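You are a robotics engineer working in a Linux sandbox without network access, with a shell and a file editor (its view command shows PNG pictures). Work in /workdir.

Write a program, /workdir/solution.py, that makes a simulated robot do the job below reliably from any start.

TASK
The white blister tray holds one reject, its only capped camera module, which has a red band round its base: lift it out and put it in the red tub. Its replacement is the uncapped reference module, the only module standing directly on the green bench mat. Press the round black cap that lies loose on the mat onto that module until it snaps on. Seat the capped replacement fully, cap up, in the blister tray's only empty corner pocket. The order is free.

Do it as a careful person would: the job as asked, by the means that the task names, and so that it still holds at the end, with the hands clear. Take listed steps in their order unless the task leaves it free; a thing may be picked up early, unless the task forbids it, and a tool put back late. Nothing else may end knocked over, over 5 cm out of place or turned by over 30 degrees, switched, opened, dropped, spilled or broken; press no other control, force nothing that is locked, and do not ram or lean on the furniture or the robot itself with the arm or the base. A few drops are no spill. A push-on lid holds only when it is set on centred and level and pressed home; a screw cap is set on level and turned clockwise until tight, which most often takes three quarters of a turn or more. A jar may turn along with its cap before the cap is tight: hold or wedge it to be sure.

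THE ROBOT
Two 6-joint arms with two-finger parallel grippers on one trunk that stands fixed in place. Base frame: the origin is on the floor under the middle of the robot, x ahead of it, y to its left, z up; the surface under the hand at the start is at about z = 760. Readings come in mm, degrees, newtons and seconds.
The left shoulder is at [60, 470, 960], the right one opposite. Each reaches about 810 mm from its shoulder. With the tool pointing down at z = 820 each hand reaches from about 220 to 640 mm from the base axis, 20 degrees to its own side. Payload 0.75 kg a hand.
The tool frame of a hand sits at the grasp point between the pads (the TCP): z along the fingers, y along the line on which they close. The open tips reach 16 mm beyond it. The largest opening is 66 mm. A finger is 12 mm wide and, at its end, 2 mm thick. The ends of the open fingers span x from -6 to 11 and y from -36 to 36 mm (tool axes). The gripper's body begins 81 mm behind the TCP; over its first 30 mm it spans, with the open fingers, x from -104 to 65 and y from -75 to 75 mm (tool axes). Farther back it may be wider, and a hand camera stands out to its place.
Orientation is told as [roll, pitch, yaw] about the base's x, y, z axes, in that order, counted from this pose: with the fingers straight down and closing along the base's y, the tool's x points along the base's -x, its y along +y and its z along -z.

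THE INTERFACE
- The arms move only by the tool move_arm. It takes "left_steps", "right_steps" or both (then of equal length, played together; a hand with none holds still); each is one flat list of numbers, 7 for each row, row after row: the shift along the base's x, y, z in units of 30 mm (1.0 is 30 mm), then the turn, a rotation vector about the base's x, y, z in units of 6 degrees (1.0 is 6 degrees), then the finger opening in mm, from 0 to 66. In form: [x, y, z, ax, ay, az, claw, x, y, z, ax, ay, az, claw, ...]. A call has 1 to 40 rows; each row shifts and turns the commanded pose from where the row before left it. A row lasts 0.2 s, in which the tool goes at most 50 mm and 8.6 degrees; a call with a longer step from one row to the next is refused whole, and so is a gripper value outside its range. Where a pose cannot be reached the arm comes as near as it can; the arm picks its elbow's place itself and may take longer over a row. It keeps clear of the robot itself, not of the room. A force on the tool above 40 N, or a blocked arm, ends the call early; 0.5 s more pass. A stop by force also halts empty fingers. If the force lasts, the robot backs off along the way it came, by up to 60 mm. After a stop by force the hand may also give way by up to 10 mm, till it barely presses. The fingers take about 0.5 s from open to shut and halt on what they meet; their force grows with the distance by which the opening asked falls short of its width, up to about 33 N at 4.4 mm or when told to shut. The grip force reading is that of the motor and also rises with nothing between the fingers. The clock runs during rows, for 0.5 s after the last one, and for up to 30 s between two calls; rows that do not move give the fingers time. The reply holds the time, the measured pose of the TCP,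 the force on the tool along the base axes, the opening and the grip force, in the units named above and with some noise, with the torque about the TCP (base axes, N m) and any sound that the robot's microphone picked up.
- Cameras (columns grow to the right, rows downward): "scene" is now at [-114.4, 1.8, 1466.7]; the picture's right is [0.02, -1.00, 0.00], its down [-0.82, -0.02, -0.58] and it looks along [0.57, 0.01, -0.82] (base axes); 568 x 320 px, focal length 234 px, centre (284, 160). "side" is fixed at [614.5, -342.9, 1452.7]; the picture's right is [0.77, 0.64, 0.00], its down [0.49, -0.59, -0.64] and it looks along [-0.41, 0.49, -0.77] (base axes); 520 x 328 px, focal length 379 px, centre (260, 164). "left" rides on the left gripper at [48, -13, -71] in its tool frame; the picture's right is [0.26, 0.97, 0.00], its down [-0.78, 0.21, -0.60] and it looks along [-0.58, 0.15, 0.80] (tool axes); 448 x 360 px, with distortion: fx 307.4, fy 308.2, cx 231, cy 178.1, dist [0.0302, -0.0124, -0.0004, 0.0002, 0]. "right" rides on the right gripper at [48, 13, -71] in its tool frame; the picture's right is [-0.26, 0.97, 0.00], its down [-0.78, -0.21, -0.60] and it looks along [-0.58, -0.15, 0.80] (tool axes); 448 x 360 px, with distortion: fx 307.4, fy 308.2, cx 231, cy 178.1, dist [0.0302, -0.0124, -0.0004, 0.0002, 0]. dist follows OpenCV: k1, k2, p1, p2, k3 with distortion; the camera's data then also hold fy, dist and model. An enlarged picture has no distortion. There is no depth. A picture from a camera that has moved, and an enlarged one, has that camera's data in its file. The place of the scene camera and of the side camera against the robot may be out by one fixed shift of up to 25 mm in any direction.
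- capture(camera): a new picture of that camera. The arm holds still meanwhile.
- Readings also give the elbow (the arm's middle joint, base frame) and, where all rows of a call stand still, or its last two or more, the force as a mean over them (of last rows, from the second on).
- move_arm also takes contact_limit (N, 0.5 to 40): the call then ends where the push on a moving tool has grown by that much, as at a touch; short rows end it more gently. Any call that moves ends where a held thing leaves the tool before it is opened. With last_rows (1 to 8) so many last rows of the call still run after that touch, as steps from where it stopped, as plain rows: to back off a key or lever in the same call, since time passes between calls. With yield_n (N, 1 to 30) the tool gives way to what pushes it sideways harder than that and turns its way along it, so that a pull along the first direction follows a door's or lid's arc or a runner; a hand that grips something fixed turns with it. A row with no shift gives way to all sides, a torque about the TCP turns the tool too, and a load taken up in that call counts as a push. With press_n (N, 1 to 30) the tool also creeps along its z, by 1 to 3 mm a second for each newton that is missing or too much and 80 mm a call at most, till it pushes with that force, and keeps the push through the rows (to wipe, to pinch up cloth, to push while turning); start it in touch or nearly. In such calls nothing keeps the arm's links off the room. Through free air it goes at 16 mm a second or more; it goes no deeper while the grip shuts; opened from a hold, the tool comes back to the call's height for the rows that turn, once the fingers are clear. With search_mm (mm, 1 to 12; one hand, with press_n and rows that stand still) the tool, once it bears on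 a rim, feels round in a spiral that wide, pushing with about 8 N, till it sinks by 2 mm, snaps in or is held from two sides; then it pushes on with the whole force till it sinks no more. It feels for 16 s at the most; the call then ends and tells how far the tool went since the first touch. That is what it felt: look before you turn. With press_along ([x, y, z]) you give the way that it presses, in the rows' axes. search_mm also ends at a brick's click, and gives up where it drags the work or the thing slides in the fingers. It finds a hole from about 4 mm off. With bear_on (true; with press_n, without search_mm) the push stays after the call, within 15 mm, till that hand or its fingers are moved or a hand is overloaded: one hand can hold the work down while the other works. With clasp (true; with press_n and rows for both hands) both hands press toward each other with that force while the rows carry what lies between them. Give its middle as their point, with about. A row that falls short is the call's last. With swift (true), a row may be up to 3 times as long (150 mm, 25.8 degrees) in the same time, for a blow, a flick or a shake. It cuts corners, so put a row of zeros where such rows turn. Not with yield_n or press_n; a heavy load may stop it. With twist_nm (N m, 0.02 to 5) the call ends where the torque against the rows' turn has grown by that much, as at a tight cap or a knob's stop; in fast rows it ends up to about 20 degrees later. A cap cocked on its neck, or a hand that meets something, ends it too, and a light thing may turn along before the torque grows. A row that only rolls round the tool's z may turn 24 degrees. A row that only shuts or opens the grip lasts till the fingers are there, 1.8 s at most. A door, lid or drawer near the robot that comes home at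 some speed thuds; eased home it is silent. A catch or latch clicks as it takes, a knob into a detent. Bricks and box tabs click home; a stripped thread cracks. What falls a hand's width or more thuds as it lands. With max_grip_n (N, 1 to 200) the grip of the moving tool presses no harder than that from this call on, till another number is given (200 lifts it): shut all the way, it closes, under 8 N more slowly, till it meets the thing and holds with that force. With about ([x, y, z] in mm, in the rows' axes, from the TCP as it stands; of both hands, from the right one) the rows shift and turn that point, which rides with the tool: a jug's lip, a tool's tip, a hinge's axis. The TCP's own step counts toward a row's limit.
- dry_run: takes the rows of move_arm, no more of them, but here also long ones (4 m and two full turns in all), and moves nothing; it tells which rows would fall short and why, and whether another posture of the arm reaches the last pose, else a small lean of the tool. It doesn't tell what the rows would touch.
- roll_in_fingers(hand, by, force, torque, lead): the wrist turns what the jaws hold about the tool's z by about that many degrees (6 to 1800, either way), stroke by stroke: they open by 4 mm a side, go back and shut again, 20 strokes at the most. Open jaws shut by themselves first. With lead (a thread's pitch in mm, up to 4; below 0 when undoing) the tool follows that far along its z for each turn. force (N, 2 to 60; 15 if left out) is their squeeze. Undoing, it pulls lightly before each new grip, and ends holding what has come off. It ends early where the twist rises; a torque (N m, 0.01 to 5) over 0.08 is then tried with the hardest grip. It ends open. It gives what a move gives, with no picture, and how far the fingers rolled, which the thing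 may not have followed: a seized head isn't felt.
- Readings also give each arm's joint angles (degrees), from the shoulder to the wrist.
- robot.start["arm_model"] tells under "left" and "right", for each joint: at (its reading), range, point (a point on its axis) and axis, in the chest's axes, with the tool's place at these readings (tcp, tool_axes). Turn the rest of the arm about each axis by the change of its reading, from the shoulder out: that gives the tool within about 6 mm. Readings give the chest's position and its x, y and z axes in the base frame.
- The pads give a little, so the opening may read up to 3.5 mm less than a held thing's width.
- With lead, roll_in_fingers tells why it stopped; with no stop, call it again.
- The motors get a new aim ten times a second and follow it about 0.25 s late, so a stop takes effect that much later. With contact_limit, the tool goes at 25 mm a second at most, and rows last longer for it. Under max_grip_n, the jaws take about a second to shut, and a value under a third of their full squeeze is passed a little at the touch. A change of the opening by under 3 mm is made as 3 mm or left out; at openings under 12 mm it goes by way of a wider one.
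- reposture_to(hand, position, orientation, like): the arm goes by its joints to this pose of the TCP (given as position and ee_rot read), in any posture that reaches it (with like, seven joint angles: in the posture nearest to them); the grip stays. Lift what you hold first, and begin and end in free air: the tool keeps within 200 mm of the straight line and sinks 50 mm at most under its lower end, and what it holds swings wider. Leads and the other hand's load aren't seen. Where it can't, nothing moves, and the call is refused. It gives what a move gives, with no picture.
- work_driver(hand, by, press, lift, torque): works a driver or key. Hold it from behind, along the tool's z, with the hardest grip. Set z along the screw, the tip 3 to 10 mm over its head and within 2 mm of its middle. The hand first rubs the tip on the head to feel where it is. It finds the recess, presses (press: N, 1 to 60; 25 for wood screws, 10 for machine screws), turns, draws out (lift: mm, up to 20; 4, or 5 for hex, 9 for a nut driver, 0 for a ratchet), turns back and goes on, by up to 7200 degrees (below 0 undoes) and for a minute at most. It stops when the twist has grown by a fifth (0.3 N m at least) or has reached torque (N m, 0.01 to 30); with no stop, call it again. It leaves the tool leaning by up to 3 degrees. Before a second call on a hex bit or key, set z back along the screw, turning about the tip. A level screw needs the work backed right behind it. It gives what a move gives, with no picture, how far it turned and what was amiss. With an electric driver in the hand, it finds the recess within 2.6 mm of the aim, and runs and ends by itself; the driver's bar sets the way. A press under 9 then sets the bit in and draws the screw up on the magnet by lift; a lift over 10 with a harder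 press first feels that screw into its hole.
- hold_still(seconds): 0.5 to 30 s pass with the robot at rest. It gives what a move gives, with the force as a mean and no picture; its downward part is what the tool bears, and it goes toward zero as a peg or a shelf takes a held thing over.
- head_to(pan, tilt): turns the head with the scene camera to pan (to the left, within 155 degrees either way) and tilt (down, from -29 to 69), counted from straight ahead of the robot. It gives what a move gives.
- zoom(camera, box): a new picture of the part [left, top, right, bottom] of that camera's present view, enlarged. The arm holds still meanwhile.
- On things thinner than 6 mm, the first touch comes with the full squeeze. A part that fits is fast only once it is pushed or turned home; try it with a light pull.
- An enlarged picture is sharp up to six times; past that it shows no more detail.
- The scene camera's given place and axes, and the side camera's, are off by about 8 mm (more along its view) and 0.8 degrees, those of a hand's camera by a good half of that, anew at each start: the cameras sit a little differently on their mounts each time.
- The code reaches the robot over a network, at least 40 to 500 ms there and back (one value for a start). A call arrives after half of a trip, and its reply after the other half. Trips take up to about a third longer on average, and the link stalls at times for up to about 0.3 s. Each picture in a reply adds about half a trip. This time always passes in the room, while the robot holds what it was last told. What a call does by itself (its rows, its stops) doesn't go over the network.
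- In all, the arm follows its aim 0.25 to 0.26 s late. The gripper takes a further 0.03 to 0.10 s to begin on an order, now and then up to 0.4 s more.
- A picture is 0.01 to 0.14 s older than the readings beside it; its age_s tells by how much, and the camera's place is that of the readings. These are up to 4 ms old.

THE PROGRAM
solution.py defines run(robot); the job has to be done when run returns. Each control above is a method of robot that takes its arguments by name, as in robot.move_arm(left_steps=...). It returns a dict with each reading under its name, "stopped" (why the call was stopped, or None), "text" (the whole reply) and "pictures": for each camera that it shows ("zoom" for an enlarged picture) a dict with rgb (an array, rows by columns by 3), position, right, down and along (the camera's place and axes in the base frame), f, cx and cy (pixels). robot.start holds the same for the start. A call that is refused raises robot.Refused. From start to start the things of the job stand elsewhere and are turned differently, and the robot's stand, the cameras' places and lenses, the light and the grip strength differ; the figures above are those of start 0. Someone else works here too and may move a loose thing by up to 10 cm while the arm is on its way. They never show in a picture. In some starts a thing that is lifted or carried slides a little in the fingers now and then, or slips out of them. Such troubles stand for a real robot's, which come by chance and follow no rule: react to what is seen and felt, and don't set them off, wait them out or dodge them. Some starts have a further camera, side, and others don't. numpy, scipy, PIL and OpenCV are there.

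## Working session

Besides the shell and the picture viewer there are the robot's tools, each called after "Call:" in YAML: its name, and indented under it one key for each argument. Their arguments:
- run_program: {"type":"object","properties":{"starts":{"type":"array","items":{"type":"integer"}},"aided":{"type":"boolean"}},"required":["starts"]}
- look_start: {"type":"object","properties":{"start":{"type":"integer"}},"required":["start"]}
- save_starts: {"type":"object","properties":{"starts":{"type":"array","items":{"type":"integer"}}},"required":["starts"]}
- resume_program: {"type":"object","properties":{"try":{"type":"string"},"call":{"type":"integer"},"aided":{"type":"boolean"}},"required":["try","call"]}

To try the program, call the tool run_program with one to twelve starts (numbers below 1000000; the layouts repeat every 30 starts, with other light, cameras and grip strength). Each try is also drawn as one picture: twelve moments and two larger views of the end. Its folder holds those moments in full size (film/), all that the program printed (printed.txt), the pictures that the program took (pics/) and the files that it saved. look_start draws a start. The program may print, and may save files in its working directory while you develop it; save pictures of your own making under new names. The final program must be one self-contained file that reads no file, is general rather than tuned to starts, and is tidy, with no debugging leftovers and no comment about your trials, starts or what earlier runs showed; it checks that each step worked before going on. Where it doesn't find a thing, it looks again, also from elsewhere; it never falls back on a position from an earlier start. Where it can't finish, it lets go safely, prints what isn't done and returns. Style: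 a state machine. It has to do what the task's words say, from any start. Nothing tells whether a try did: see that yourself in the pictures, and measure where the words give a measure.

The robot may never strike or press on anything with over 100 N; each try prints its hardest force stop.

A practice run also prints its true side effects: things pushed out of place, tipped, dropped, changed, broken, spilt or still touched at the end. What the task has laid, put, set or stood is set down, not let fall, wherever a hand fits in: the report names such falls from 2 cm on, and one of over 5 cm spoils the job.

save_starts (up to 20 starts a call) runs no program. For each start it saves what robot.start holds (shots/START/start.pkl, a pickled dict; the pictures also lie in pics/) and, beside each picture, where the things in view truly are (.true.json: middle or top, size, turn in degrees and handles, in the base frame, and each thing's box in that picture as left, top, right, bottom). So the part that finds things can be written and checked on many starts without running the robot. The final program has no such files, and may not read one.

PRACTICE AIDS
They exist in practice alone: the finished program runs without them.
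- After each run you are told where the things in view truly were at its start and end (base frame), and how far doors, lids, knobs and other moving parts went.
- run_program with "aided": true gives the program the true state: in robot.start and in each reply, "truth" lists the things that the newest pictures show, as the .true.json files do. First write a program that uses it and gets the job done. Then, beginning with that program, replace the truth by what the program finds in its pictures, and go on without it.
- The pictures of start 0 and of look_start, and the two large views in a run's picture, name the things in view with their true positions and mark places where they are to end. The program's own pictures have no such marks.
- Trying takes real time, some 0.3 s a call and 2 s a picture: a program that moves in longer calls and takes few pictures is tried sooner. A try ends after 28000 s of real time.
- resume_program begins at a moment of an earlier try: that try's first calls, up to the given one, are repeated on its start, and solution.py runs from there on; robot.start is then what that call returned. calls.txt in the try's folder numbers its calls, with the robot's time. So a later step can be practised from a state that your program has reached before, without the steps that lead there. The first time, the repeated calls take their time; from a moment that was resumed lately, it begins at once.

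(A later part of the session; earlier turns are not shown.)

```bash
cd /workdir && cat src/50_find.py src/60_survey.py
```

```text
# ---------------------------------------------------------------------------
# Finding things
# ---------------------------------------------------------------------------

def colours(view):
    """How green against red, and how yellow against blue, each pixel is."""
    rgb = smooth(view.rgb, 1.0)
    return [(rgb[..., 1] - rgb[..., k]) / (rgb.sum(2) + 20) for k in (0, 2)]


class Ground:
    """A picture laid flat on a level plane and sorted into mat, red and grey."""

    def __init__(self, view, middle, reach, step=1.5):
        green, yellow = colours(view)
        level = np.median(green[green > 0.04]) if (green > 0.04).mean() > 0.02 else 0.1
        ticks = np.arange(-reach, reach + step, step)
        self.step = step
        self.points = np.stack(np.meshgrid(middle[0] + ticks, middle[1] + ticks, middle[2:], indexing="ij"), -1)[:, :, 0]
        pixels = view.project(self.points)
        self.seen = view.clear(pixels) & (view.depth(self.points) > 20)
        self.green, yellow = sample(green, pixels), sample(yellow, pixels)
        self.bright = sample(smooth(view.rgb.mean(2), 0.7), pixels)
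        self.mat = self.seen & (self.green > 0.55 * level) & (yellow > -0.1)
        self.red = self.seen & (self.green < -0.07)
        self.grey = self.seen & ~self.mat & ~self.red & (np.abs(yellow) < 0.1)

    def share(self, mask, outer, inner=0.0):
        """The share of a ring round each point that the mask covers."""
        size = int(outer / self.step)
        radii = np.hypot(*np.mgrid[-size:size + 1, -size:size + 1]) * self.step
        ring = ((radii >= inner) & (radii <= outer)).astype(np.float32)
        return cv2.filter2D(mask.astype(np.float32), -1, ring / ring.sum(), borderType=cv2.BORDER_CONSTANT)

    def small_things(self, in_tub=False):
        """Middles of grey things of a cap's size that have mat, or the tub's red, round them."""
        mat, red, seen = (self.share(mask, 29, 23) for mask in (self.mat, self.red, self.seen))
        clear = (mat + (1.0 if in_tub else 0.8) * red) / np.maximum(seen, 0.5)
        score = smooth(self.share(self.grey, 9) * clear, 3 / self.step)
        peaks = (score == ndimage.maximum_filter(score, int(20 / self.step))) & (score > (0.3 if in_tub else 0.42))
        peaks &= (self.share(self.grey, 29, 23) < 0.3) & ((red if in_tub else mat) > 0.25)
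        return [spot for spot in self.points[peaks][np.argsort(-score[peaks])] if in_tub or self.contrast(spot) > 0.9]

    def contrast(self, spot):
        """The span of brightness at a spot, against the brightness round it. Shadows have little."""
        distance = np.linalg.norm(self.points - spot, axis=-1)
        dark, light = np.percentile(self.bright[distance < 14], (8, 95))
        return (light - dark) / max(np.median(self.bright[self.seen & (distance > 23) & (distance < 29)]), 1.0)

    def best_box(self, votes, size, yaws, within):
        """The rectangle whose outline best parts the votes for it from those against, and its score."""
        count = int((np.linalg.norm(size) / 2 + 25) / self.step)
        grid = np.stack(np.mgrid[-count:count + 1, -count:count + 1], -1) * self.step
        near = np.linalg.norm(self.points - self.points.mean((0, 1)), axis=-1) <= within
        best = (None, -1.0)
        for yaw in yaws:
            axes = yawed(yaw)
            beyond = (np.abs(grid @ axes[:2, :2]) - size / 2).max(-1)
            inner, outer = (beyond < 0) & (beyond > -25), (beyond > 0) & (beyond < 14)
            kernel = (inner / inner.sum() - outer / outer.sum()) / 2
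            score = near * cv2.filter2D(votes, -1, kernel.astype(np.float32), borderType=cv2.BORDER_CONSTANT)
            if score.max() > best[1]:
                best = (Pose(self.points.reshape(-1, 3)[score.argmax()], axes), float(score.max()))
        return best

    def votes(self, mask):
        """1 where the mask holds, -1 where it is seen not to, and 0 where nothing is seen."""
        return (self.seen * (2.0 * mask - 1)).astype(np.float32)


def find_tub(view, guess, reach, height_sd):
    """The tub's foot, or None. The fit starts from the guess, and from where it is red both
    at the height of the rim and on the mat."""
    foot, rim = (Ground(view, guess.origin + UP * z, reach + 90, 2.5) for z in (0, TUB_HEIGHT))
    votes = np.minimum(foot.votes(foot.red), rim.votes(rim.red))
    rough, score = foot.best_box(votes, TUB_SIZE, range(0, 180, 6), reach)
    fits = [fit_edges(view, seen_by(view, tub_edges), start, (16, 12, 8, 5, 3, 2),
                      (20, 20, height_sd), (height_sd / 2, height_sd / 2, 8), 3)
            for start in (guess, rough, Pose(rough.origin, yawed(rough.yaw + 90)))]
    tub, share = max(fits, key=lambda fit: fit[1])
    print("  tub", tub.origin, round(score, 2), [round(f[1], 2) for f in fits])  #dbg
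    return tub if score > 0.75 or (score > 0.15 and share > 0.6) else None


def rough_tray(view, middle, reach, yaws):
    ground = Ground(view, middle, reach + 200, 3.0)
    return ground.best_box(ground.votes(ground.grey), TRAY_SIZE, yaws, reach)


def find_tray(view, guess, reach, tilt_sd):
    """The tray's top near a guess, and the share of its edges that were found."""
    yaws = guess.yaw + np.arange(-9, 10, 3)
    starts = sorted((rough_tray(view, guess.origin + UP * z, reach, yaws) for z in range(-30, 31, 10)),
                    key=lambda found: -found[1])
    best = guess, 0.0
    for tray, _ in starts:
        tray, _ = fit_edges(view, lambda pose: TRAY_OUTLINE, tray, (12, 12, 8, 4), 30, (tilt_sd, tilt_sd, 5), 8)
        best = max(best, fit_tray(view, tray, (5, 4, 3, 2, 1.5, 1), tilt_sd), key=lambda fit: fit[1])
        if best[1] > 0.8:
            break
    return best


def fit_tray(view, guess, reaches, turn_sd):
    return fit_edges(view, lambda pose: TRAY_EDGES, guess, reaches, 10, turn_sd, 2)


def track_tray(view, guess):
    """Pose of the tray that is expected at the guess, or None."""
    tray, share = fit_tray(view, guess, (6, 4, 3, 2, 1.5, 1), 0.5)
    if share < 0.7:
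        shifts = shifts_in_view(view, view.on_plane((view.cx, 90), guess.origin[2]), 13, 8, 1.3, 4)
        scores = search_edges(view, TRAY_EDGES[::3], guess, shifts, 2.0, 4.0)
        second = fit_tray(view, guess.moved(shifts[scores.argmax()]), (4, 3, 2, 1.5, 1), 0.5)
        tray, share = max((tray, share), second, key=lambda fit: fit[1])
    track.share = round(share, 2)  #dbg
    return tray if share > 0.55 else None


def find_part(view, shape, middle, level, anyhow):
    """Pose of a part that stands with its middle near a point, or that lies there anyhow; else None."""
    pose, share = fit_part(view, shape.standing, Pose(middle - level @ shape.middle, level), 9, 26, 3.0)
    print("  cand", shape.name, middle, pose.origin, pose.up, round(share, 2))  #dbg
    if share > 0.65 and stands(pose):
        return pose
    if anyhow:
        pose, share = fit_tumbled(view, shape, middle, 14)
        print("  tumbled", pose.origin, pose.up, round(share, 2))  #dbg
        if share > 0.48:
            return pose
    return None


class TrayPicture:
    """The tray's brightness, against that of its white border."""

    def __init__(self, view, tray):
        self.view, self.tray, self.bright = view, tray, smooth(view.rgb.mean(2), 0.7)
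        self.white = 1.0
        self.white = np.median(self.shade(TRAY_OUTLINE.points - 3 * TRAY_OUTLINE.across))

    def shade(self, points):
        return sample(self.bright, self.view.project(self.tray.to_world(points))) / self.white

    def disc(self, pocket, radius, height, percentile):
        points = np.concatenate([Edges.ring(radius * k / 3, height, ANY, 6 * k).points for k in (1, 2, 3)])
        return np.percentile(self.shade(pocket_centre(*pocket) + points), percentile)

    def is_empty(self, pocket):
        """A black module darkens its pocket."""
        return self.disc(pocket, 9, 0, 25) > 0.31

    def cap_grey(self, pocket):
        """A cap's top is lighter than a module's lens."""
        return self.disc(pocket, 5.5, CAPPED.height - POCKET_DEPTH, 30)

    def darkened(self, earlier):
        """The places that have turned darker since an earlier picture, as where a part has fallen."""
        xs, ys = (np.arange(-side / 2, side / 2, 1.5) for side in TRAY_SIZE)
        points = np.stack(np.meshgrid(xs, ys, [0.0], indexing="ij"), -1)[:, :, 0]
        change = smooth(np.maximum(earlier.shade(points) - self.shade(points) - 0.15, 0), 4.5)
        peaks = (change == ndimage.maximum_filter(change, 25)) & (change > 0.08)
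        print("  darkened", np.sort(change[change == ndimage.maximum_filter(change, 25)])[::-1][:4])  #dbg
        return self.tray.to_world(points[peaks][np.argsort(-change[peaks])])


# ---------------------------------------------------------------------------
# The survey with the head camera
# ---------------------------------------------------------------------------

WORK_MIDDLE = np.array([430.0, 30.0, BENCH_Z])
FARTHEST = 650.0
HEAD_AIMS = [(0, 50), (14, 46), (-14, 54)]


@dataclass
class Thing:
    foot: np.ndarray
    shape: Shape = None     # if it is seen to stand upright
    seen: bool = True       # or else it is only a place to look at


def within(box, size, points, margin=0.0):
    return (np.abs(box.to_local(points)[..., :2]) < size / 2 + margin).all(-1)


def slid_to_height(view, point, z):
    return view.on_plane(view.project(point), z)


class Survey:
    """What the head camera shows of the tray, the tub and loose parts of the given shapes,
    with the mat at BENCH_Z."""

    def __init__(self, robot, aim, shapes, first):
        self.robot, self.lift = robot, 0.0
        robot.head_to(pan=aim[0], tilt=aim[1])
        self.whole = View(robot.capture(camera="scene")["pictures"]["scene"])
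        self.tray, self.pockets = self.see_tray(first.tray.yaw if first else 0.0)
        area = self.look(WORK_MIDDLE, 240).without([self.tray.to_world(box_corners(TRAY_SIZE + 3, -TRAY_HEIGHT))])
        self.tub = find_tub(area, Pose(WORK_MIDDLE), 330, 0.1)
        self.ground = Ground(area, WORK_MIDDLE + UP * 8, 400)
        if not self.ground.mat.any():
            raise OutOfSight("the mat is not in sight")
        self.mat_edge = np.percentile(self.ground.points[self.ground.mat][:, 0], 1)
        self.clutter = self.see_clutter()
        spots = [spot for spot in self.ground.small_things() if self.mat_edge < spot[0] < FARTHEST and not self.in_tub(spot)]
        self.things = [self.identify(spot, shapes) for spot in spots[:6]]
        self.things += [Thing(at_height(spot, BENCH_Z)) for spot in self.ground.small_things(True) if self.in_tub(spot)]
        for spot in self.pockets.darkened(first.pockets)[:3] if first else ():
            self.things.append(Thing(at_height(spot, BENCH_Z)))
        print("survey", self.tray.origin, self.tub and self.tub.origin, *[f'{t.shape and t.shape.name}{t.foot[:2].round().astype(int)}' for t in self.things])  #dbg

    def look(self, point, radius):
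        box = self.whole.box_round(point - UP * self.lift, radius)
        view = View(self.robot.zoom(camera="scene", box=box)["pictures"]["zoom"])
        return view.placed(view.pose.moved(UP * self.lift))

    def see_tray(self, usual_yaw):
        top, whole = WORK_MIDDLE + UP * TRAY_HEIGHT, self.whole
        for _ in range(3):
            rough, _ = rough_tray(whole, top, 340, range(-90, 90, 6))
            view = self.look(rough.origin, 175)
            for yaw in (rough.yaw, rough.yaw + 90):
                yaw = usual_yaw + (yaw - usual_yaw + 90) % 180 - 90
                tray, share = find_tray(view, Pose(rough.origin, yawed(yaw)), 70, 0.3)
                if share > 0.7:
                    self.lift = top[2] - tray.origin[2]
                    return Pose(at_height(tray.origin, top[2]), yawed(tray.yaw)), TrayPicture(view, tray)
            whole = whole.without([rough.to_world(box_corners(TRAY_SIZE * 0.8, 0))])
        raise OutOfSight("the blister tray is not in sight")

    def see_clutter(self):
        """Where other things stand on the bench."""
        points = self.ground.points
        other = (self.ground.share(self.ground.mat, 20) < 0.15) & (points[..., 0] > self.mat_edge + 60)
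        return other & ~self.at_tray(points, 20) & ~self.in_tub(points, 30)

    def identify(self, spot, shapes):
        view = self.look(spot, 30)
        for shape in shapes:
            pose, share = fit_part(view, shape.standing, Pose(spot - shape.middle), 9, 0, 0.3)
            print("  identify", spot, shape.name, round(share, 2))  #dbg
            if share > (0.45 if shape is MODULE else 0.62):
                return Thing(slid_to_height(view, pose.origin, BENCH_Z), shape)
        return Thing(at_height(spot, BENCH_Z))

    def shows_seated(self, pocket):
        """Whether a capped module stands on the floor of a pocket."""
        if self.pockets.is_empty(pocket):
            return False
        floor = self.pocket_floor(pocket)
        view = self.look(floor + UP * 18, 30)
        pose, share = fit_part(view, CAPPED.standing, Pose(floor), 6, 0, 0.3)
        top = slid_to_height(view, pose.to_world(UP * CAPPED.height), floor[2] + CAPPED.height)
        print("  seated?", pocket, round(share, 2), top - floor)  #dbg
        return share > 0.55 and flat_distance(top, floor) < 3.5

    def pocket_floor(self, pocket):
        return self.tray.to_world(pocket_centre(*pocket) - UP * POCKET_DEPTH)

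    def at_tray(self, points, margin=0.0):
        return within(self.tray, TRAY_SIZE, points, margin)

    def in_tub(self, points, margin=0.0):
        return within(self.tub, TUB_SIZE, points, margin) if self.tub else np.zeros(points.shape[:-1], bool)

    def over_clutter(self, points):
        cells = ((points - self.ground.points[0, 0])[:, :2] / self.ground.step).astype(int)
        return self.clutter[tuple(np.clip(cells, 0, len(self.clutter) - 1).T)]

    def obstacles(self, *places):
        """Boxes (pose of the foot, size, height) round all but the things at the places, the first of
        which is where the hand is to work."""
        boxes = [(Pose(thing.foot), np.full(2, 24.0), 23.0) for thing in self.things
                 if all(flat_distance(thing.foot, place) > 18 for place in places) and not self.at_tray(thing.foot)]
        if not self.at_tray(places[0]):
            foot = self.tray.moved(-UP * TRAY_HEIGHT)
            boxes += [(foot, TRAY_SIZE, TRAY_HEIGHT), (foot, TRAY_SIZE - 22, CAPPED.height)]
        for axis, side in itertools.product((0, 1), (-1, 1)) if self.tub else ():
            out = np.eye(3)[axis]
            boxes.append((self.tub.carry(Pose(out * side * TUB_SIZE[axis] / 2)), np.where(out[:2], 2.0, TUB_SIZE), TUB_HEIGHT))
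        return boxes

    def free_spots(self):
        """Places with bare mat all round, well away from the bench's edge."""
        clear = (self.ground.share(self.ground.mat, 55) > 0.985) & (self.ground.points[..., 0] > self.mat_edge + 80)
        return self.ground.points[::14, ::14][clear[::14, ::14]] - UP * 8
```

```bash
cd /workdir && cat src/70_hand.py src/80_plan.py
```

```text
# ---------------------------------------------------------------------------
# What a hand can do
# ---------------------------------------------------------------------------

CARRY_HEIGHT = 46.0
APPROACH_OPENING = 38.0
HALF_TIP = 5.08             # half the width of a fingertip
HOLDING_FORCE = 12.0
ENTRY_DEPTH = 3.4
ENTRY_ATTEMPTS = 9
CAP_LEAN = 8.0


@dataclass
class Stance:
    """How the tool stands at a place on the bench."""
    place: np.ndarray
    yaw: float
    tilt: float

    @property
    def axes(self):
        return tool_pose(self.yaw, self.tilt)


@dataclass
class Load:
    """What a hand holds, and how things stood as it took hold."""
    shape: Shape
    pose: Pose          # from the hand's camera
    stance: Stance
    axes: np.ndarray    # of the tool
    level: np.ndarray   # the part's axis, which is the mat's normal if it stood upright
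    ground: float       # the height of its lowest point


def is_within(part, mouth, depth, lean=9.0):
    """Whether a part has gone into a mouth by that depth, and leans no more than so many degrees."""
    x, y, z = mouth.to_local(part.origin)
    return z < -depth and math.hypot(x, y) < 3.5 and angle_between(part.up, mouth.up) < lean


def grip_height(shape, pose):
    """Where along its axis a part is gripped: near the end that is uppermost."""
    if shape is CAP:
        return 4.7
    return shape.height - 6.3 if pose.up[2] > -0.35 else 5.2


class Hand(Arm):
    """An arm that steers by its camera. Its poses are as read from the motors, so they are
    a little off, but the fingers and the things that they go to are off alike."""

    def __init__(self, robot, side):
        super().__init__(robot, side)
        self.sign = 1 if side == "left" else -1
        self.calibrated = False
        self.shift = np.zeros(3)    # from where the survey has a thing to where this hand sees it
        self.load = None

    # Places and ways

    @property
    def camera(self):
        return self.camera_at(self.tool).pose

    @property
    def held(self):
        return self.camera.carry(self.load.pose)

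    def reach(self, point):
        return flat_distance(point, self.kin.shoulder)

    def bearing(self, point):
        return math.degrees(math.atan2(*(point - self.kin.shoulder)[1::-1]))

    def slant(self, point):
        """The way in for each mm of descent, along which none of the big joints turns back."""
        return yawed(self.bearing(point)) @ np.array([0.45, 0.2, -1.0])

    def park(self):
        rest = Pose((250, 380 * self.sign, 980), tool_pose(-25 * self.sign, 0))
        if np.linalg.norm(rest.origin - self.tool.origin) > 35:
            self.go(rest, within=30, pace=35)

    def rise(self, height):
        self.go(self.tool.moved(UP * height), within=12, pace=12)

    def face(self, point, axes, distance):
        """Goes to where the camera has the point in view, clear of the fingers."""
        camera = self.camera_at(Pose((0, 0, 0), axes)).pose
        sight = unit(camera.carry(self.fingers).to_world(TIP + (18, 0, 0)) - camera.origin)
        self.go(Pose(point - camera.origin - sight * distance, axes), within=12)

    def turned_to(self, stance):
        """The tool's axes for a stance, and the axis that the load then has."""
        spin = stance.axes @ self.load.stance.axes.T
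        return spin @ self.load.axes, spin @ self.load.level

    def over(self, point, axes, height):
        """The tool's pose that has the load's underside at a height above the ground at a point."""
        load = Pose((0, 0, 0), axes).carry(self.tool.relative(self.held))
        return Pose(at_height(point, self.load.ground + height) - self.load.shape.underside(load), axes)

    def hover(self, point, axes, short):
        """Carries the load, low over the bench, to so many mm short of a point."""
        self.go(self.over(point - yawed(self.bearing(point)) @ (short, 10, 0), axes, CARRY_HEIGHT), within=8, pace=16)

    def aimed(self, handle, target, turning):
        """The tool's pose that brings a handle, which rides with it, onto a target."""
        spin = swing(handle.up, target.up) if turning else np.eye(3)
        return Pose(target.origin + spin @ (self.tool.origin - handle.origin), spin @ self.tool.axes)

    def close_in(self, handle, target, measure, heights):
        """Brings a handle down the slant toward a target, through the heights. `measure` looks
        afresh and gives both their poses; the last ones are returned."""
        way = self.slant(target.origin)
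        self.go(self.aimed(handle, target, True).moved(-way * 40))
        self.go(self.aimed(*measure(), True).moved(-way * 29), within=8, pace=8)
        for height in heights:
            self.advance(self.aimed(*measure(), False).origin - way * height)
        return measure()

    # Seeing

    def past_hand(self, view):
        """The picture less what the fingers and their load cover."""
        fingers = view.pose.carry(self.fingers)
        solids = [fingers.to_world(corners) for corners in finger_solids(self.width)]
        if self.load:
            solids.append(view.pose.carry(self.load.pose).to_world(self.load.shape.hull * (1.08, 1.08, 1)))
        return view.without(solids)

    def wide_view(self):
        view = self.look()
        if not self.calibrated:
            fingers, share = fit_fingers(view, view.pose.carry(self.mount), self.width)
            print(self.side, "fingers", round(share, 2), self.mount.relative(view.pose.relative(fingers)).origin)  #dbg
            if share > 0.7:
                self.fingers, self.calibrated = view.pose.relative(fingers), True
        return self.past_hand(view)

    def seek(self, place, axes, finder, name, short=26):
        """Looks at a place of the survey, then round it, until the finder has a pose."""
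        expected = place + self.shift
        outward = yawed(self.bearing(place))[:, 0]
        for distance, beyond in ((230, 0), (290, -70), (290, 70)):
            if self.load:
                self.hover(expected, axes, short - beyond / 3)
            else:
                self.face(expected + UP * 8 + outward * beyond, axes, distance)
            view = self.wide_view()
            found = finder(view, expected) if self.calibrated else None
            if found is not None:
                return found
        raise OutOfSight(f"the {self.side} hand does not see the {name}")

    def spot_tray(self, view, tray, place):
        """The tray as this hand sees it, or None; the shift is noted for a place on it."""
        pose, share = find_tray(view, tray.moved(self.shift), 60, 3.0)
        print("  tray", pose.origin, pose.up, round(share, 2))  #dbg
        if share < 0.58:
            return None
        self.note_shift(place, pose.to_world(tray.to_local(place)))
        return pose

    def seek_part(self, shape, thing, axes, survey, up=UP):
        """The pose of a part at or near a thing of the survey. An empty hand finds it however it lies."""
        def finder(view, expected):
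            level = swing(UP, up)
            if survey.at_tray(thing.foot, 20):
                tray = self.spot_tray(view, survey.tray, thing.foot)
                if tray is None:
                    return None
                spots, level = [tray.to_world(survey.tray.to_local(thing.foot)) + UP * 12], tray.axes
            else:
                in_tub = thing.seen and survey.in_tub(thing.foot)
                spots = Ground(view, expected + UP * 8, 60 if in_tub else 150).small_things(in_tub)
            for spot in sorted(spots, key=lambda spot: flat_distance(spot, expected))[:3]:
                pose = find_part(self.past_hand(self.look(spot, 33)), shape, spot, level, not self.load)
                if pose is not None:
                    return pose
            return None

        pose = self.seek(thing.foot, axes, finder, shape.name)
        if thing.seen and not survey.at_tray(thing.foot, 20):
            self.note_shift(thing.foot, shape.underside(pose))
        return pose

    def seek_tub(self, tub, axes):
        """The tub's foot. Where it is not as the survey had it, a second look has to agree."""
        def finder(view, expected):
            return find_tub(view, Pose(at_height(expected, self.load.ground), tub.axes), 130, 6.0)

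        for _ in range(4):
            seen = self.seek(tub.origin, axes, finder, "tub", 48)
            if flat_distance(seen.origin, tub.origin + self.shift) < 18:
                return seen
            tub = Pose(seen.origin - self.shift, yawed(seen.yaw))
        raise OutOfSight("the looks at the tub do not agree")

    def note_shift(self, surveyed, seen):
        if flat_distance(surveyed + self.shift, seen) < 50:
            self.shift = seen - surveyed

    def see_load(self, view=None):
        """Fits an upright load again, since it may slide in the fingers."""
        view = view or self.look(self.held.to_world(self.load.shape.middle), 26)
        pose = track(view, self.load.shape.standing, view.pose.carry(self.load.pose), 3.0, (-7, 0, 7))
        if pose is None:
            raise OutOfSight(f"the {self.load.shape.name} is not seen in the {self.side} hand")
        self.load.pose = view.pose.relative(pose)
        return pose

    def bears_module(self):
        """Whether the reference module hangs under the cap that is held; the load is noted accordingly."""
        view = self.look(self.held.to_world(UP * (self.load.shape.height - 14)), 28)
        top = self.see_load(view).carry(Pose(UP * self.load.shape.height))
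        module = top.carry(Pose(-UP * CAPPED.height))
        share = fit_edges(view, seen_by(view, band_edges), module, (1.0, 0.7, 0.5), 0.3, 1.0, 6.0)[1]
        print("  band", round(share, 2), "grip", self.fingers.relative(view.pose.relative(top.carry(Pose(-UP * CAP.height)))).origin, round(angle_between(top.up, self.load.level)), self.width)  #dbg
        self.load.shape = REPLACEMENT if share > 0.35 else CAP
        self.load.pose = view.pose.relative(top.carry(Pose(-UP * self.load.shape.height)))
        return self.load.shape is REPLACEMENT

    # Taking and leaving

    def take(self, shape, pose, stance, support):
        """Takes hold of a part and lifts it. The fingertips stay above the height of its support."""
        upright, grip = stands(pose), Pose(UP * grip_height(shape, pose))
        room = min(4.7 if upright else 7.0, pose.to_world(grip.origin)[2] - support - 0.5)
        tilt = math.radians(abs(stance.tilt))
        x, _, z = stance.axes.T @ (UP if upright else pose.up)
        pinch = Pose(TIP - UP * max(1.0, (room - HALF_TIP * math.sin(tilt)) / math.cos(tilt)), turn((0, math.atan2(x, z), 0)))

        def measure():
            nonlocal pose
            view = self.look(pose.to_world(shape.middle), 30)
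            if upright:
                pose = track(view, shape.standing, pose, 2.0)
            else:
                pose = track(self.past_hand(view), shape.tumbled, pose, 4.0, least=0.38)
            if pose is None:
                raise OutOfSight(f"the {shape.name} is no longer where it was")
            print("  take", self.camera.carry(self.fingers).to_local(pose.carry(grip).origin) - pinch.origin, pose.up, track.share)  #dbg
            return self.camera.carry(self.fingers).carry(pinch), pose.carry(grip)

        self.opening = APPROACH_OPENING
        handle, target = self.close_in(self.camera.carry(self.fingers).carry(pinch), pose.carry(grip), measure, (20, 10))
        for _ in range(2):
            self.advance(self.aimed(handle, target, False).origin)
            handle, target = measure()
            miss = np.abs(self.tool.axes.T @ (target.origin - handle.origin))
            if (miss < (2.5, 4, 1.5)).all() or miss.max() > 7:
                break
        if not (miss < (4, 5, 3.5)).all():
            raise Setback(f"the fingers do not get round the {shape.name}")
        load = Load(shape, self.camera.relative(pose), stance, self.tool.axes, pose.up, shape.underside(pose)[2])
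        self.set_opening(0, max_grip_n=HOLDING_FORCE)
        self.set_opening(0)
        self.load = load
        self.check_hold()
        self.rise(CARRY_HEIGHT)
        self.check_hold()

    def check_hold(self):
        if not 17 < self.width < 29:
            raise Setback(f"the {self.side} fingers are {self.width:.0f} mm apart, which is no part's width")

    def lower_until_borne(self, up, most):
        """Goes down in short steps until the tool no longer follows. Tells whether it came to rest."""
        for _ in range(int(most / 3.5) + 1):
            before = self.tool.origin[2]
            self.sink(-up * 3.5)
            print("  lower", round(before - self.tool.origin[2], 1), self.force)  #dbg
            if before - self.tool.origin[2] < 1.5:
                return True
        return False

    def set_down(self, point, axes):
        """Sets the load on the mat or on the tub's floor, whose height is known roughly."""
        goal, way = self.over(point, axes, 0), self.slant(point)
        self.go(goal.moved(-way * CARRY_HEIGHT), within=8, pace=16)
        self.travel([goal.moved(-way * 24)], 8)
        self.advance(goal.origin - way * 9)
        if self.tool.origin[2] > goal.origin[2] + 18:
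            raise Setback("something is in the way where the load was to be set down")
        if not self.lower_until_borne(UP, 40):
            raise Setback("nothing bears the load where it was to be set down")
        self.let_go()

    def let_go(self):
        self.load = None
        self.set_opening(APPROACH_OPENING)
        self.rise(CARRY_HEIGHT + 12)

    # Fitting together

    def enter(self, measure, aim, lean):
        """Leads the load a little way into a mouth, so gently that a miss does no harm. Its leading edge
        is raised by `lean` degrees. Returns by how much the tool missed its last step, or None if it
        was not lined up for that step."""
        def leaning():
            load, mouth = measure()
            back = turn(unit(np.cross(UP, self.slant(mouth.origin))) * math.radians(lean))
            return Pose(load.origin, back @ load.axes), mouth

        load, mouth = self.close_in(*leaning(), leaning, (20, 11, 5))
        gap = mouth.origin + aim - load.origin
        height = -gap @ mouth.up
        outward, sideways, _ = yawed(self.bearing(mouth.origin)).T @ (gap + height * mouth.up) / max(height, 1.0)
        if not (0.05 < outward < 0.95 and -0.1 < sideways < 0.65):
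            return None
        goal = self.tool.origin + gap * (1 + ENTRY_DEPTH / max(height, 1.0))
        self.advance(goal)
        return self.tool.origin - goal

    def insert(self, measure, go_home, lean):
        """Tries again and again to enter a mouth and to go home in it, and tells whether that worked.
        `measure` gives the poses of the load and of the mouth."""
        for attempt in range(ENTRY_ATTEMPTS):
            miss = self.enter(measure, yawed(137.5 * attempt)[:, 0] * 0.2 * math.sqrt(attempt), lean)
            if miss is not None and miss[2] < 1.8:
                with contextlib.suppress(OutOfSight):
                    load, mouth = measure()
                    if is_within(load, mouth, 0.8, 9 + lean) and go_home(load, mouth):
                        return True
            self.rise(26)
        return False

    def push(self, way, forces):
        """Presses along a way with one force after the other until something snaps, then eases off.
        Tells whether it heard the snap."""
        self.set_opening(0, max_grip_n=200.0)
        start, rest, snapped = self.q.copy(), self.command.copy(), False
        for force in forces:
            self.play(list(np.linspace(self.command, self.lean(rest + self.q - start, way * force), 4)[[1, 2, 3, 3]]))
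            snapped = "heard: snap" in self.reply["text"]
            print("  push", force, self.tool.origin, self.force, snapped)  #dbg
            if snapped:
                break
        self.play(list(np.linspace(self.command, self.q, 6)[1:]))
        return snapped


# ---------------------------------------------------------------------------
# Choosing the hand and its stance
# ---------------------------------------------------------------------------

TILTS = range(12, 41, 4)                        # for fitting parts together
YAW_OFFSETS = (0, -15, 15, -30, 30, -45, 45, -60, 60)
LEANS = range(-34, 39, 8)                       # for moving and turning parts
WIDE_OFFSETS = (0, -30, 30, -60, 60, -90, 90)
EASY_COST = 4.0

FINGER_POINTS = np.concatenate([np.linspace(corners[k], corners[k + 4], 12)
                                for corners in finger_solids(APPROACH_OPENING) for k in range(4)])
SIGHT_POINTS = np.linspace(TIP + (14, 0, 6), (48, 0, -71), 12)
BODY_POINTS = np.array([(x, y, -81) for x in (-104, -62, -20, 22, 65) for y in range(-75, 76, 30)]
                       + [(62, y, -58) for y in (-30, 0, 30)])


@dataclass
class Route:
    cost: float = np.inf
    hand: Hand = None
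    start: Stance = None
    end: Stance = None


def cheapest(routes):
    return min(routes, key=lambda route: route.cost, default=Route())


def strain(hand, stance):
    """How awkward a stance is for the arm: near full stretch, or with the wrist nearly straight or at its stop."""
    bearing = hand.bearing(stance.place)
    base = hand.kin.home[0] + hand.kin.axes[0, 2] * (bearing - hand.bearing(hand.kin.tcp))
    cost = 0.0
    for height in (20, 90):
        pose = Pose(stance.place + UP * height - stance.axes @ TIP, stance.axes)
        q = hand.kin.inverse(pose, (base, 35, 100, 0, 45, stance.yaw - bearing))
        if q is None or (q < hand.kin.low + 8).any() or (q > hand.kin.high - 8).any():
            return np.inf
        cost += (max(0.0, 62 - q[2]) / 12) ** 2 + (max(0.0, 18 - q[4]) / 8) ** 2
    return cost


def crowding(stance, obstacles, survey):
    """How near the hand comes to the obstacles, and how low its body hangs over other things on the bench."""
    points = (np.concatenate([BODY_POINTS, FINGER_POINTS, SIGHT_POINTS]) - TIP) @ stance.axes.T + stance.place + UP * 4
    body = points[:len(BODY_POINTS)]
    cost = (np.max(BENCH_Z + 105 - body[survey.over_clutter(body), 2], initial=0.0) / 14) ** 2
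    for box, size, height in obstacles:
        local = box.to_local(points)
        gap = np.c_[np.abs(local[:, :2]) - size / 2, local[:, 2] - height].max(1).min()
        cost += (max(0.0, 10 - gap) / 8) ** 2 + 8 * (gap < 0.5)
    return cost


def best_stance(hand, places, tilt, survey):
    """Cost and stance for working at the first of the places with that tilt."""
    obstacles, best = survey.obstacles(*places), (np.inf, None)
    for offset in YAW_OFFSETS:
        stance = Stance(places[0], hand.bearing(places[0]) + offset, tilt)
        cost = (offset / 30) ** 2 + crowding(stance, obstacles, survey)
        if cost < best[0]:
            best = min(best, (cost + strain(hand, stance), stance), key=lambda choice: choice[0])
    return best


def upright_route(hands, start, end, survey):
    """The easiest way for one hand to carry a part upright and to fit it at the end."""
    routes = []
    for hand, tilt in itertools.product(hands, TILTS):
        if max(hand.reach(start), hand.reach(end)) < 740:
            (first_cost, first), (last_cost, last) = (best_stance(hand, places, tilt, survey) for places in ([start], [end, start]))
            routes.append(Route(first_cost + last_cost + ((tilt - 20) / 12) ** 2, hand, first, last))
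    return cheapest(routes)


def free_route(hand, start, up, ends, survey, righting):
    """The easiest way to take a part whose axis is `up` and to leave it at one of the ends.
    `righting` is the cost of each degree by which it then still leans."""
    def rated(places, offsets):
        obstacles = survey.obstacles(*places)
        for offset, tilt in itertools.product(offsets, LEANS):
            stance = Stance(places[0], hand.bearing(places[0]) + offset, tilt)
            cost = (offset / 70) ** 2 + ((tilt - 16) / 40) ** 2 + crowding(stance, obstacles, survey) + strain(hand, stance)
            yield cost, offset, stance

    offsets = WIDE_OFFSETS
    if math.hypot(up[0], up[1]) > 0.26:
        heading = math.degrees(math.atan2(up[1], up[0])) - hand.bearing(start)
        offsets = [offset for offset in (wrapped(heading), wrapped(heading + 180)) if abs(offset) < 125]
    lasts = [last for end in ends for last in rated([end, start], WIDE_OFFSETS)]
    routes = []
    for first_cost, first_offset, first in rated([start], offsets):
        lean = math.degrees(math.atan2(up @ yawed(first.yaw)[:, 0], up[2])) + first.tilt
        routes += [Route(first_cost + last_cost + righting * abs(wrapped(lean - last.tilt)), hand, first, last)
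                   for last_cost, last_offset, last in lasts if abs(last_offset - first_offset) <= 95]
    return cheapest(routes)


def handy_spots(hands, start, survey):
    """A few free spots that the hands reach with ease, not far from the start."""
    def effort(spot):
        return max(abs(hand.reach(spot) - 470) for hand in hands) + 0.15 * flat_distance(spot, start)

    return sorted(survey.free_spots(), key=effort)[:12:4]


def route_aside(hand, start, up, survey):
    """The way to stand a part on open ground, as nearly upright as the hand can turn it."""
    return free_route(hand, start, up, handy_spots([hand], start, survey), survey, 0.25)


def nearest(hands, place):
    return min(hands, key=lambda hand: hand.reach(place))


def plan_route(hands, start, end, survey):
    """The route to the end, or to a free spot from where it is reached more easily. Tells which of the two it is."""
    best = direct = upright_route(hands, start, end, survey)
    total, giver, taker = direct.cost, nearest(hands, start), nearest(hands, end)
    for spot in handy_spots([giver, taker], start, survey) if direct.cost > EASY_COST else ():
        first = free_route(giver, start, UP, [spot], survey, 0.25)
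        cost = first.cost + upright_route(hands, spot, end, survey).cost + 3
        if cost < total:
            best, total = first, cost
    return best, best is direct
```

```bash
cd /workdir && cat src/90_job.py; cat tmp/expN.py; cat tmp/spy.py; cat tools/build.py; cat tools/brief.py
```

```text
# ---------------------------------------------------------------------------
# The job
# ---------------------------------------------------------------------------

class State(enum.Enum):
    SURVEY = enum.auto()
    PICK_UP = enum.auto()
    PRESS_CAP = enum.auto()
    SEAT = enum.auto()
    DISCARD = enum.auto()
    SET_ASIDE = enum.auto()
    RECOVER = enum.auto()
    LET_GO = enum.auto()
    FINISH = enum.auto()
    DONE = enum.auto()


AFTER_SETBACK = {State.SURVEY: State.SURVEY, State.RECOVER: State.LET_GO, State.LET_GO: State.SURVEY}
MOST_SURVEYS = 28
CRAMPED_COST = 18.0


class Job:
    """Caps the replacement, seats it and discards the reject. Every carry starts from a new survey,
    which also shows whether the one before has worked."""

    def __init__(self, robot):
        self.robot = robot
        self.hands = [Hand(robot, side) for side in ("left", "right")]
        self.survey = self.first_survey = None
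        self.surveys = self.blind_surveys = 0
        self.goal_pocket = self.reject_pocket = self.module = None
        self.shape = self.thing = self.route = self.delivery = None
        self.lost_at, self.searched = None, []
        self.snapped = self.seated = self.discarded = False

    @property
    def hand(self):
        return self.route.hand

    def run(self):
        steps = {State.SURVEY: self.look_over, State.PICK_UP: self.pick_up, State.PRESS_CAP: self.press_cap,
                 State.SEAT: self.seat, State.DISCARD: self.discard, State.SET_ASIDE: self.set_aside,
                 State.RECOVER: self.recover, State.LET_GO: self.let_go, State.FINISH: self.finish}
        state = State.SURVEY
        while state is not State.DONE:
            print(f"== {state.name} t={max(h.reply['time'] for h in self.hands):.0f}"); self.robot.tag = state.name  #dbg
            try:
                state = steps[state]()
            except (Setback, self.robot.Refused) as trouble:
                print(f"{state.name}: {trouble}")
                self.blind_surveys += state is State.SURVEY
                state = AFTER_SETBACK.get(state, State.RECOVER)

    # Looking over the bench and choosing the next carry

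    def look_over(self):
        self.surveys += 1
        if self.surveys > MOST_SURVEYS:
            return State.FINISH
        for hand in self.hands:
            hand.park()
        aim = HEAD_AIMS[self.blind_surveys % len(HEAD_AIMS)]
        self.survey = survey = Survey(self.robot, aim, [CAPPED] if self.snapped else [CAP, MODULE], self.first_survey)
        if self.first_survey is None:
            self.read_tray()
        if not self.snapped:
            return self.plan_capping()
        self.discarded = self.seated and any(survey.in_tub(thing.foot) for thing in survey.things)
        if self.discarded or not self.seated:
            self.seated = survey.shows_seated(self.goal_pocket)
        if not self.seated:
            return self.carry(CAPPED, self.whereabouts(CAPPED, survey.things), survey.pocket_floor(self.goal_pocket), State.SEAT)
        return State.FINISH if self.discarded else self.plan_discarding()

    def read_tray(self):
        pockets = self.survey.pockets
        corners = [corner for corner in itertools.product((0, ROWS - 1), (0, COLUMNS - 1)) if pockets.is_empty(corner)]
        filled = sorted((pocket for pocket in np.ndindex(ROWS, COLUMNS) if not pockets.is_empty(pocket)), key=pockets.cap_grey)
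        print("  greys", [round(float(pockets.cap_grey(p)), 2) for p in filled[-3:]])  #dbg
        capped = next((pocket for pocket in filled[:-4:-1] if self.survey.shows_seated(pocket)), None)
        if len(corners) != 1 or capped is None:
            raise OutOfSight("the tray does not show one empty corner and a capped module")
        self.first_survey, self.goal_pocket, self.reject_pocket = self.survey, corners[0], capped

    def whereabouts(self, shape, things):
        """The likeliest place of a part that a hand has not yet searched in vain."""
        unclear = [thing for thing in things if thing.shape is None]
        guesses = [self.survey.tub.origin] if self.survey.tub else []
        if self.lost_at is not None:
            unclear.sort(key=lambda thing: flat_distance(thing.foot, self.lost_at))
            guesses.insert(0, self.lost_at)
        for thing in [thing for thing in things if thing.shape is shape] + unclear + [Thing(place, seen=False) for place in guesses]:
            if all(flat_distance(thing.foot, place) > 15 for place in self.searched):
                return thing
        self.searched = []
        raise OutOfSight(f"the {shape.name} is not in sight")

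    def plan_capping(self):
        things = self.survey.things
        module = next((thing for thing in things if thing.shape is MODULE), None)
        if module is None and self.lost_at is not None and self.module:
            module = self.module    # the cap may lie on it or in front of it
        elif module is None:
            return self.clear_away(self.whereabouts(MODULE, things))
        elif self.lost_at is None and upright_route(self.hands, module.foot, module.foot, self.survey).cost > CRAMPED_COST:
            return self.clear_away(module)
        self.module = module
        return self.carry(CAP, self.whereabouts(CAP, things), module.foot, State.PRESS_CAP)

    def plan_discarding(self):
        survey = self.survey
        if survey.tub is None:
            raise OutOfSight("the tub is not in sight")
        things = [thing for thing in survey.things if flat_distance(thing.foot, survey.pocket_floor(self.goal_pocket)) > 22]
        if not survey.pockets.is_empty(self.reject_pocket):
            things.insert(0, Thing(survey.pocket_floor(self.reject_pocket), CAPPED))
        return self.carry(CAPPED, self.whereabouts(CAPPED, things), survey.tub.origin, State.DISCARD)

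    def clear_away(self, module):
        self.shape, self.thing = MODULE, module
        self.follow(route_aside(nearest(self.hands, module.foot), module.foot, UP, self.survey), State.SET_ASIDE)
        return State.PICK_UP

    def carry(self, shape, thing, end, delivery):
        self.shape, self.thing = shape, thing
        route, direct = plan_route(self.hands, thing.foot, end, self.survey)
        self.follow(route, delivery if direct else State.SET_ASIDE)
        return State.PICK_UP

    def follow(self, route, delivery):
        if route.cost == np.inf:
            self.searched.append(self.thing.foot)
            raise Setback(f"no hand can carry the {self.shape.name} from {np.round(self.thing.foot)}")
        self.route, self.delivery = route, delivery
        print("route", route.hand.side, round(route.cost, 1), delivery.name, [(round(route.hand.reach(s.place)), round(s.yaw - route.hand.bearing(s.place)), s.tilt) for s in (route.start, route.end)])  #dbg

    # Carrying

    def pick_up(self):
        hand, shape, thing, survey = self.hand, self.shape, self.thing, self.survey
        hand.opening = 66.0
        self.searched.append(thing.foot)
        pose = hand.seek_part(shape, thing, self.route.start.axes, survey)
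        self.searched = []
        place, support = at_height(shape.underside(pose) - hand.shift, BENCH_Z), shape.underside(pose)[2]
        if survey.at_tray(place):
            support = max(support, BENCH_Z + hand.shift[2] + TRAY_HEIGHT)
        if not stands(pose) and self.delivery is State.DISCARD:
            self.follow(free_route(hand, place, pose.up, [survey.tub.origin], survey, 0.0), State.DISCARD)
        elif not stands(pose):
            self.follow(route_aside(hand, place, pose.up, survey), State.SET_ASIDE)
        elif flat_distance(place, thing.foot) > 25:
            self.follow(*self.replanned(place))
        hand.take(shape, pose, self.route.start, support)
        self.lost_at = None
        if self.delivery in (State.PRESS_CAP, State.SEAT) and hand.bears_module() != self.snapped:
            self.snapped = not self.snapped
            raise Setback("the cap is fast on the module" if self.snapped else "the cap has come off the module")
        return self.delivery

    def replanned(self, place):
        """Route and delivery for an upright part that the hand has found elsewhere than it was thought to be."""
        route = upright_route([self.hand], place, self.route.end.place, self.survey)
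        if route.cost < 2 * EASY_COST:
            return route, self.delivery
        return route_aside(self.hand, place, UP, self.survey), State.SET_ASIDE

    def press_cap(self):
        hand = self.hand
        axes, up = hand.turned_to(self.route.end)
        module, level = hand.seek_part(MODULE, self.module, axes, self.survey, up), swing(UP, up)
        frame = yawed(hand.bearing(module.origin))  #dbg

        def measure():
            nonlocal module
            apart = np.linalg.norm(hand.held.origin - module.origin)
            view = hand.look((hand.held.origin + module.origin) / 2 + UP * 5, 22 + 0.28 * apart)
            cap = hand.see_load(view)
            seen = track(hand.past_hand(view), module_edges, Pose(module.origin, level), 0.5)
            if seen is None:
                raise OutOfSight("the module is no longer where it was")
            module = seen
            print("  press", frame.T @ level @ module.to_local(cap.origin), frame.T @ (cap.up - module.up), track.share, self.robot.rel())  #dbg
            return cap, module.carry(Pose(UP * MODULE_HEIGHT))

        def go_home(cap, top):
            deeper = cap.origin - top.up * (top.to_local(cap.origin)[2] + 5.5)
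            hand.travel([hand.aimed(cap, Pose(deeper, top.axes), True)], 5)
            return is_within(*measure(), 3.0)

        if not hand.insert(measure, go_home, CAP_LEAN):
            raise Setback("the cap does not go over the module")
        self.snapped = hand.push(-module.up, (3, 6, 9, 12, 15))
        if not self.snapped:
            print("PRESS_CAP: the cap was not heard to snap on")
            self.lost_at = self.module.foot
        hand.let_go()
        return State.SURVEY

    def seat(self):
        hand, surveyed, place = self.hand, self.survey.tray, self.route.end.place
        axes, _ = hand.turned_to(self.route.end)
        tray = hand.seek(place, axes, lambda view, _: hand.spot_tray(view, surveyed, place), "tray")
        frame = yawed(hand.bearing(place))  #dbg

        def measure():
            nonlocal tray
            module = hand.see_load()
            seen = track_tray(hand.past_hand(hand.look()), tray)
            if seen is None:
                raise OutOfSight("the tray is no longer where it was")
            tray = seen
            print("  seat", frame.T @ tray.axes @ tray.carry(Pose(pocket_centre(*self.goal_pocket))).to_local(module.origin), frame.T @ (module.up - tray.up), track.share, self.robot.rel("fourth end pocket", "reference module"))  #dbg
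            return module, tray.carry(Pose(pocket_centre(*self.goal_pocket)))

        def go_home(_, pocket):
            hand.lower_until_borne(pocket.up, POCKET_DEPTH + 2)
            return is_within(*measure(), POCKET_DEPTH - 2.5)

        if not hand.insert(measure, go_home, 0.0):
            raise Setback("the replacement does not go into the pocket")
        hand.push(-tray.up, (3,))
        hand.let_go()
        return State.SURVEY

    def discard(self):
        axes, _ = self.hand.turned_to(self.route.end)
        self.hand.set_down(self.hand.seek_tub(self.survey.tub, axes).origin, axes)
        return State.SURVEY

    def set_aside(self):
        axes, _ = self.hand.turned_to(self.route.end)
        self.hand.set_down(self.route.end.place + self.hand.shift, axes)
        return State.SURVEY

    # After a setback, and at the end

    def recover(self):
        """Stands what is still held on a free spot of the mat."""
        hand = self.hand
        if hand.load:
            hand.set_opening(0)
        if hand.load and hand.width > 15:
            here, stance = hand.tool.origin - hand.shift, hand.load.stance
            ends = [Stance(spot, hand.bearing(spot) + stance.yaw - hand.bearing(stance.place), stance.tilt)
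                    for spot in sorted(self.survey.free_spots(), key=lambda spot: flat_distance(spot, here))[:30]]
            self.route.end = min(ends, key=lambda end: strain(hand, end) + flat_distance(end.place, here) / 50, default=stance)
            hand.rise(max(0.0, CARRY_HEIGHT + hand.load.ground - hand.load.shape.underside(hand.held)[2]))
            return self.set_aside()
        return State.LET_GO

    def let_go(self):
        """Lowers what may still be held, opens the fingers and lifts them clear."""
        hand = self.hand
        if hand.load:
            self.lost_at = at_height(hand.tool.origin - hand.shift, BENCH_Z)
        if hand.load and hand.width > 15:
            with contextlib.suppress(Setback, self.robot.Refused):
                hand.lower_until_borne(UP, CARRY_HEIGHT + 20)
        if hand.load or hand.tool.origin[2] < BENCH_Z + 100:
            hand.let_go()
        return State.SURVEY

    def finish(self):
        for hand in self.hands:
            with contextlib.suppress(Setback, self.robot.Refused):
                hand.park()
        steps = {"the cap is not snapped onto the replacement": self.snapped,
                 "the replacement is not seated in the corner pocket": self.seated,
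                 "the reject is not in the tub": self.discarded}
        left = [step for step, done in steps.items() if not done]
        print("Not done: " + "; ".join(left) if left else "The job is done.")
        return State.DONE


def run(robot):
    Job(robot).run()
def _press(self):
    hand = self.hand
    hand.set_opening(0, max_grip_n=200.0)
    axes, up = hand.turned_to(self.route.end)
    module, level = hand.seek_part(MODULE, self.module, axes, self.survey, up), swing(UP, up)
    frame = yawed(hand.bearing(module.origin))
    last=[];lean=0
    def measure():
        nonlocal module
        apart = np.linalg.norm(hand.held.origin - module.origin)
        view = hand.look((hand.held.origin + module.origin) / 2 + UP * 5, 22 + 0.28 * apart)
        cap = hand.see_load(view)
        seen = track(hand.past_hand(view), module_edges, Pose(module.origin, level), 0.5)
        if seen is None:
            raise OutOfSight("the module is no longer where it was")
        module = seen
        last[:]=[frame.T @ level @ module.to_local(cap.origin),frame.T @ (cap.up - module.up)]
        top=module.carry(Pose(UP * MODULE_HEIGHT))
        return cap, Pose(top.origin, turn(frame@unit(np.array([0.2,-0.45,0]))*math.radians(lean))@top.axes)
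    rng=np.random.default_rng(int(module.origin[0]*100))
    for k in range(14):
        lean=(6,10)[k%2]
        aim=np.r_[rng.uniform(-.7,.7,2),0]
        miss=hand.enter(measure,frame@aim)
        if miss is None: print('ENT none')
        else:
            pre=last[0].copy()
            try:
                measure();post=last[0]
            except OutOfSight:
                post=np.zeros(3)
            t=[t for t in self.robot.truth if t['name']=='reference module']
            print('ENT',hand.side,round(hand.reach(module.origin)),round(hand.bearing(module.origin)),t[0]['yaw'] if t else 999,lean,aim,pre,frame.T@miss,post,last[1],self.robot.rel())
        hand.rise(26)
    raise ZeroDivisionError
def _wrap(self):
    try: _press(self)
    except Setback as e: print('ENDED',e);raise ZeroDivisionError
Job.press_cap=_wrap
ENTRY_DEPTH=3.5
import pickle,traceback,time
np.set_printoptions(precision=2,suppress=True,linewidth=200,sign=' ',floatmode='fixed')
_out=open('log.txt','w')
def print(*a,**k):
    _out.write(' '.join(str(x) for x in a)+'\n');_out.flush()
class Spy:
    def __init__(s,robot): s.r=robot;s.start=robot.start;s.T={};s.log=[];s.tag='';s.n=0;s.note(robot.start);s.Refused=robot.Refused
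    def note(s,rep):
        tr=rep.get('truth') or []
        if isinstance(tr,dict): tr=tr['things']
        s.truth=tr
        for t in tr:
            n=t['name'];c=t.get('centre',t.get('top'))
            if n=='round cap' and (c[0]>590 or any(u['name'].startswith('red-') and np.linalg.norm(np.subtract(u['centre'],c))<9 for u in tr)): continue
            if n!='camera module': s.T[n]=np.array(c);s.T[n+' tilt']=t.get('tilt')
    def rel(s,a='reference module',b='round cap'):
        if a in s.T and b in s.T: return f"T{(s.T[b]-s.T[a]).astype(int)} {s.T[a+' tilt']} {s.T[b+' tilt']}"
        return ''
    def __getattr__(s,name):
        def f(**k):
            s.n+=1
            rep=getattr(s.r,name)(**k);s.note(rep)
            for c,p in rep.get('pictures',{}).items(): s.log.append(dict(tag=f"{s.tag} {k.get('camera')}",pic=p,truth=s.truth,n=s.n))
            for l in rep['text'].split('\n'):
                if l.startswith('heard'): print('   !!',s.n,l)
            if rep.get('stopped'): print('   !! stopped',s.n,rep['stopped'])
            return rep
        return f
    def save(s): pickle.dump((None,s.T,s.log),open('data.pkl','wb'))
def run(robot):
    robot=Spy(robot)
    try: Job(robot).run()
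    except Exception: print(traceback.format_exc())
    finally: print('calls',robot.n,'pics',len(robot.log),'cpu',round(time.process_time()));robot.save()
import sys,glob,re
final=sys.argv[1:]==['final']
parts=sorted(glob.glob('/workdir/src/*.py'))+([] if final else sys.argv[1:])
s=''.join(open(f).read() if i==0 else '\n\n'+open(f).read().lstrip('\n') for i,f in enumerate(parts))
if final: s=''.join(l for l in s.splitlines(True) if not l.rstrip().endswith('#dbg'))
open('/workdir/solution.py','w').write(s)
compile(s,'solution.py','exec')
import sys,re,glob
# brief.py runprefix [regex]
rx=sys.argv[2] if len(sys.argv)>2 else r'^[A-Z_]+:|!!|^route|^calls|Error|File'
for d in sorted(glob.glob('/workdir/runs/'+sys.argv[1]+'*'),key=lambda d:int(d.split('start')[-1])):
    print('--',d.split('/')[-1])
    for l in open(d+'/log.txt'):
        if re.search(rx,l): print(re.sub(r'\[ +','[',re.sub(r'  +',' ',l.rstrip()))[:150])
```

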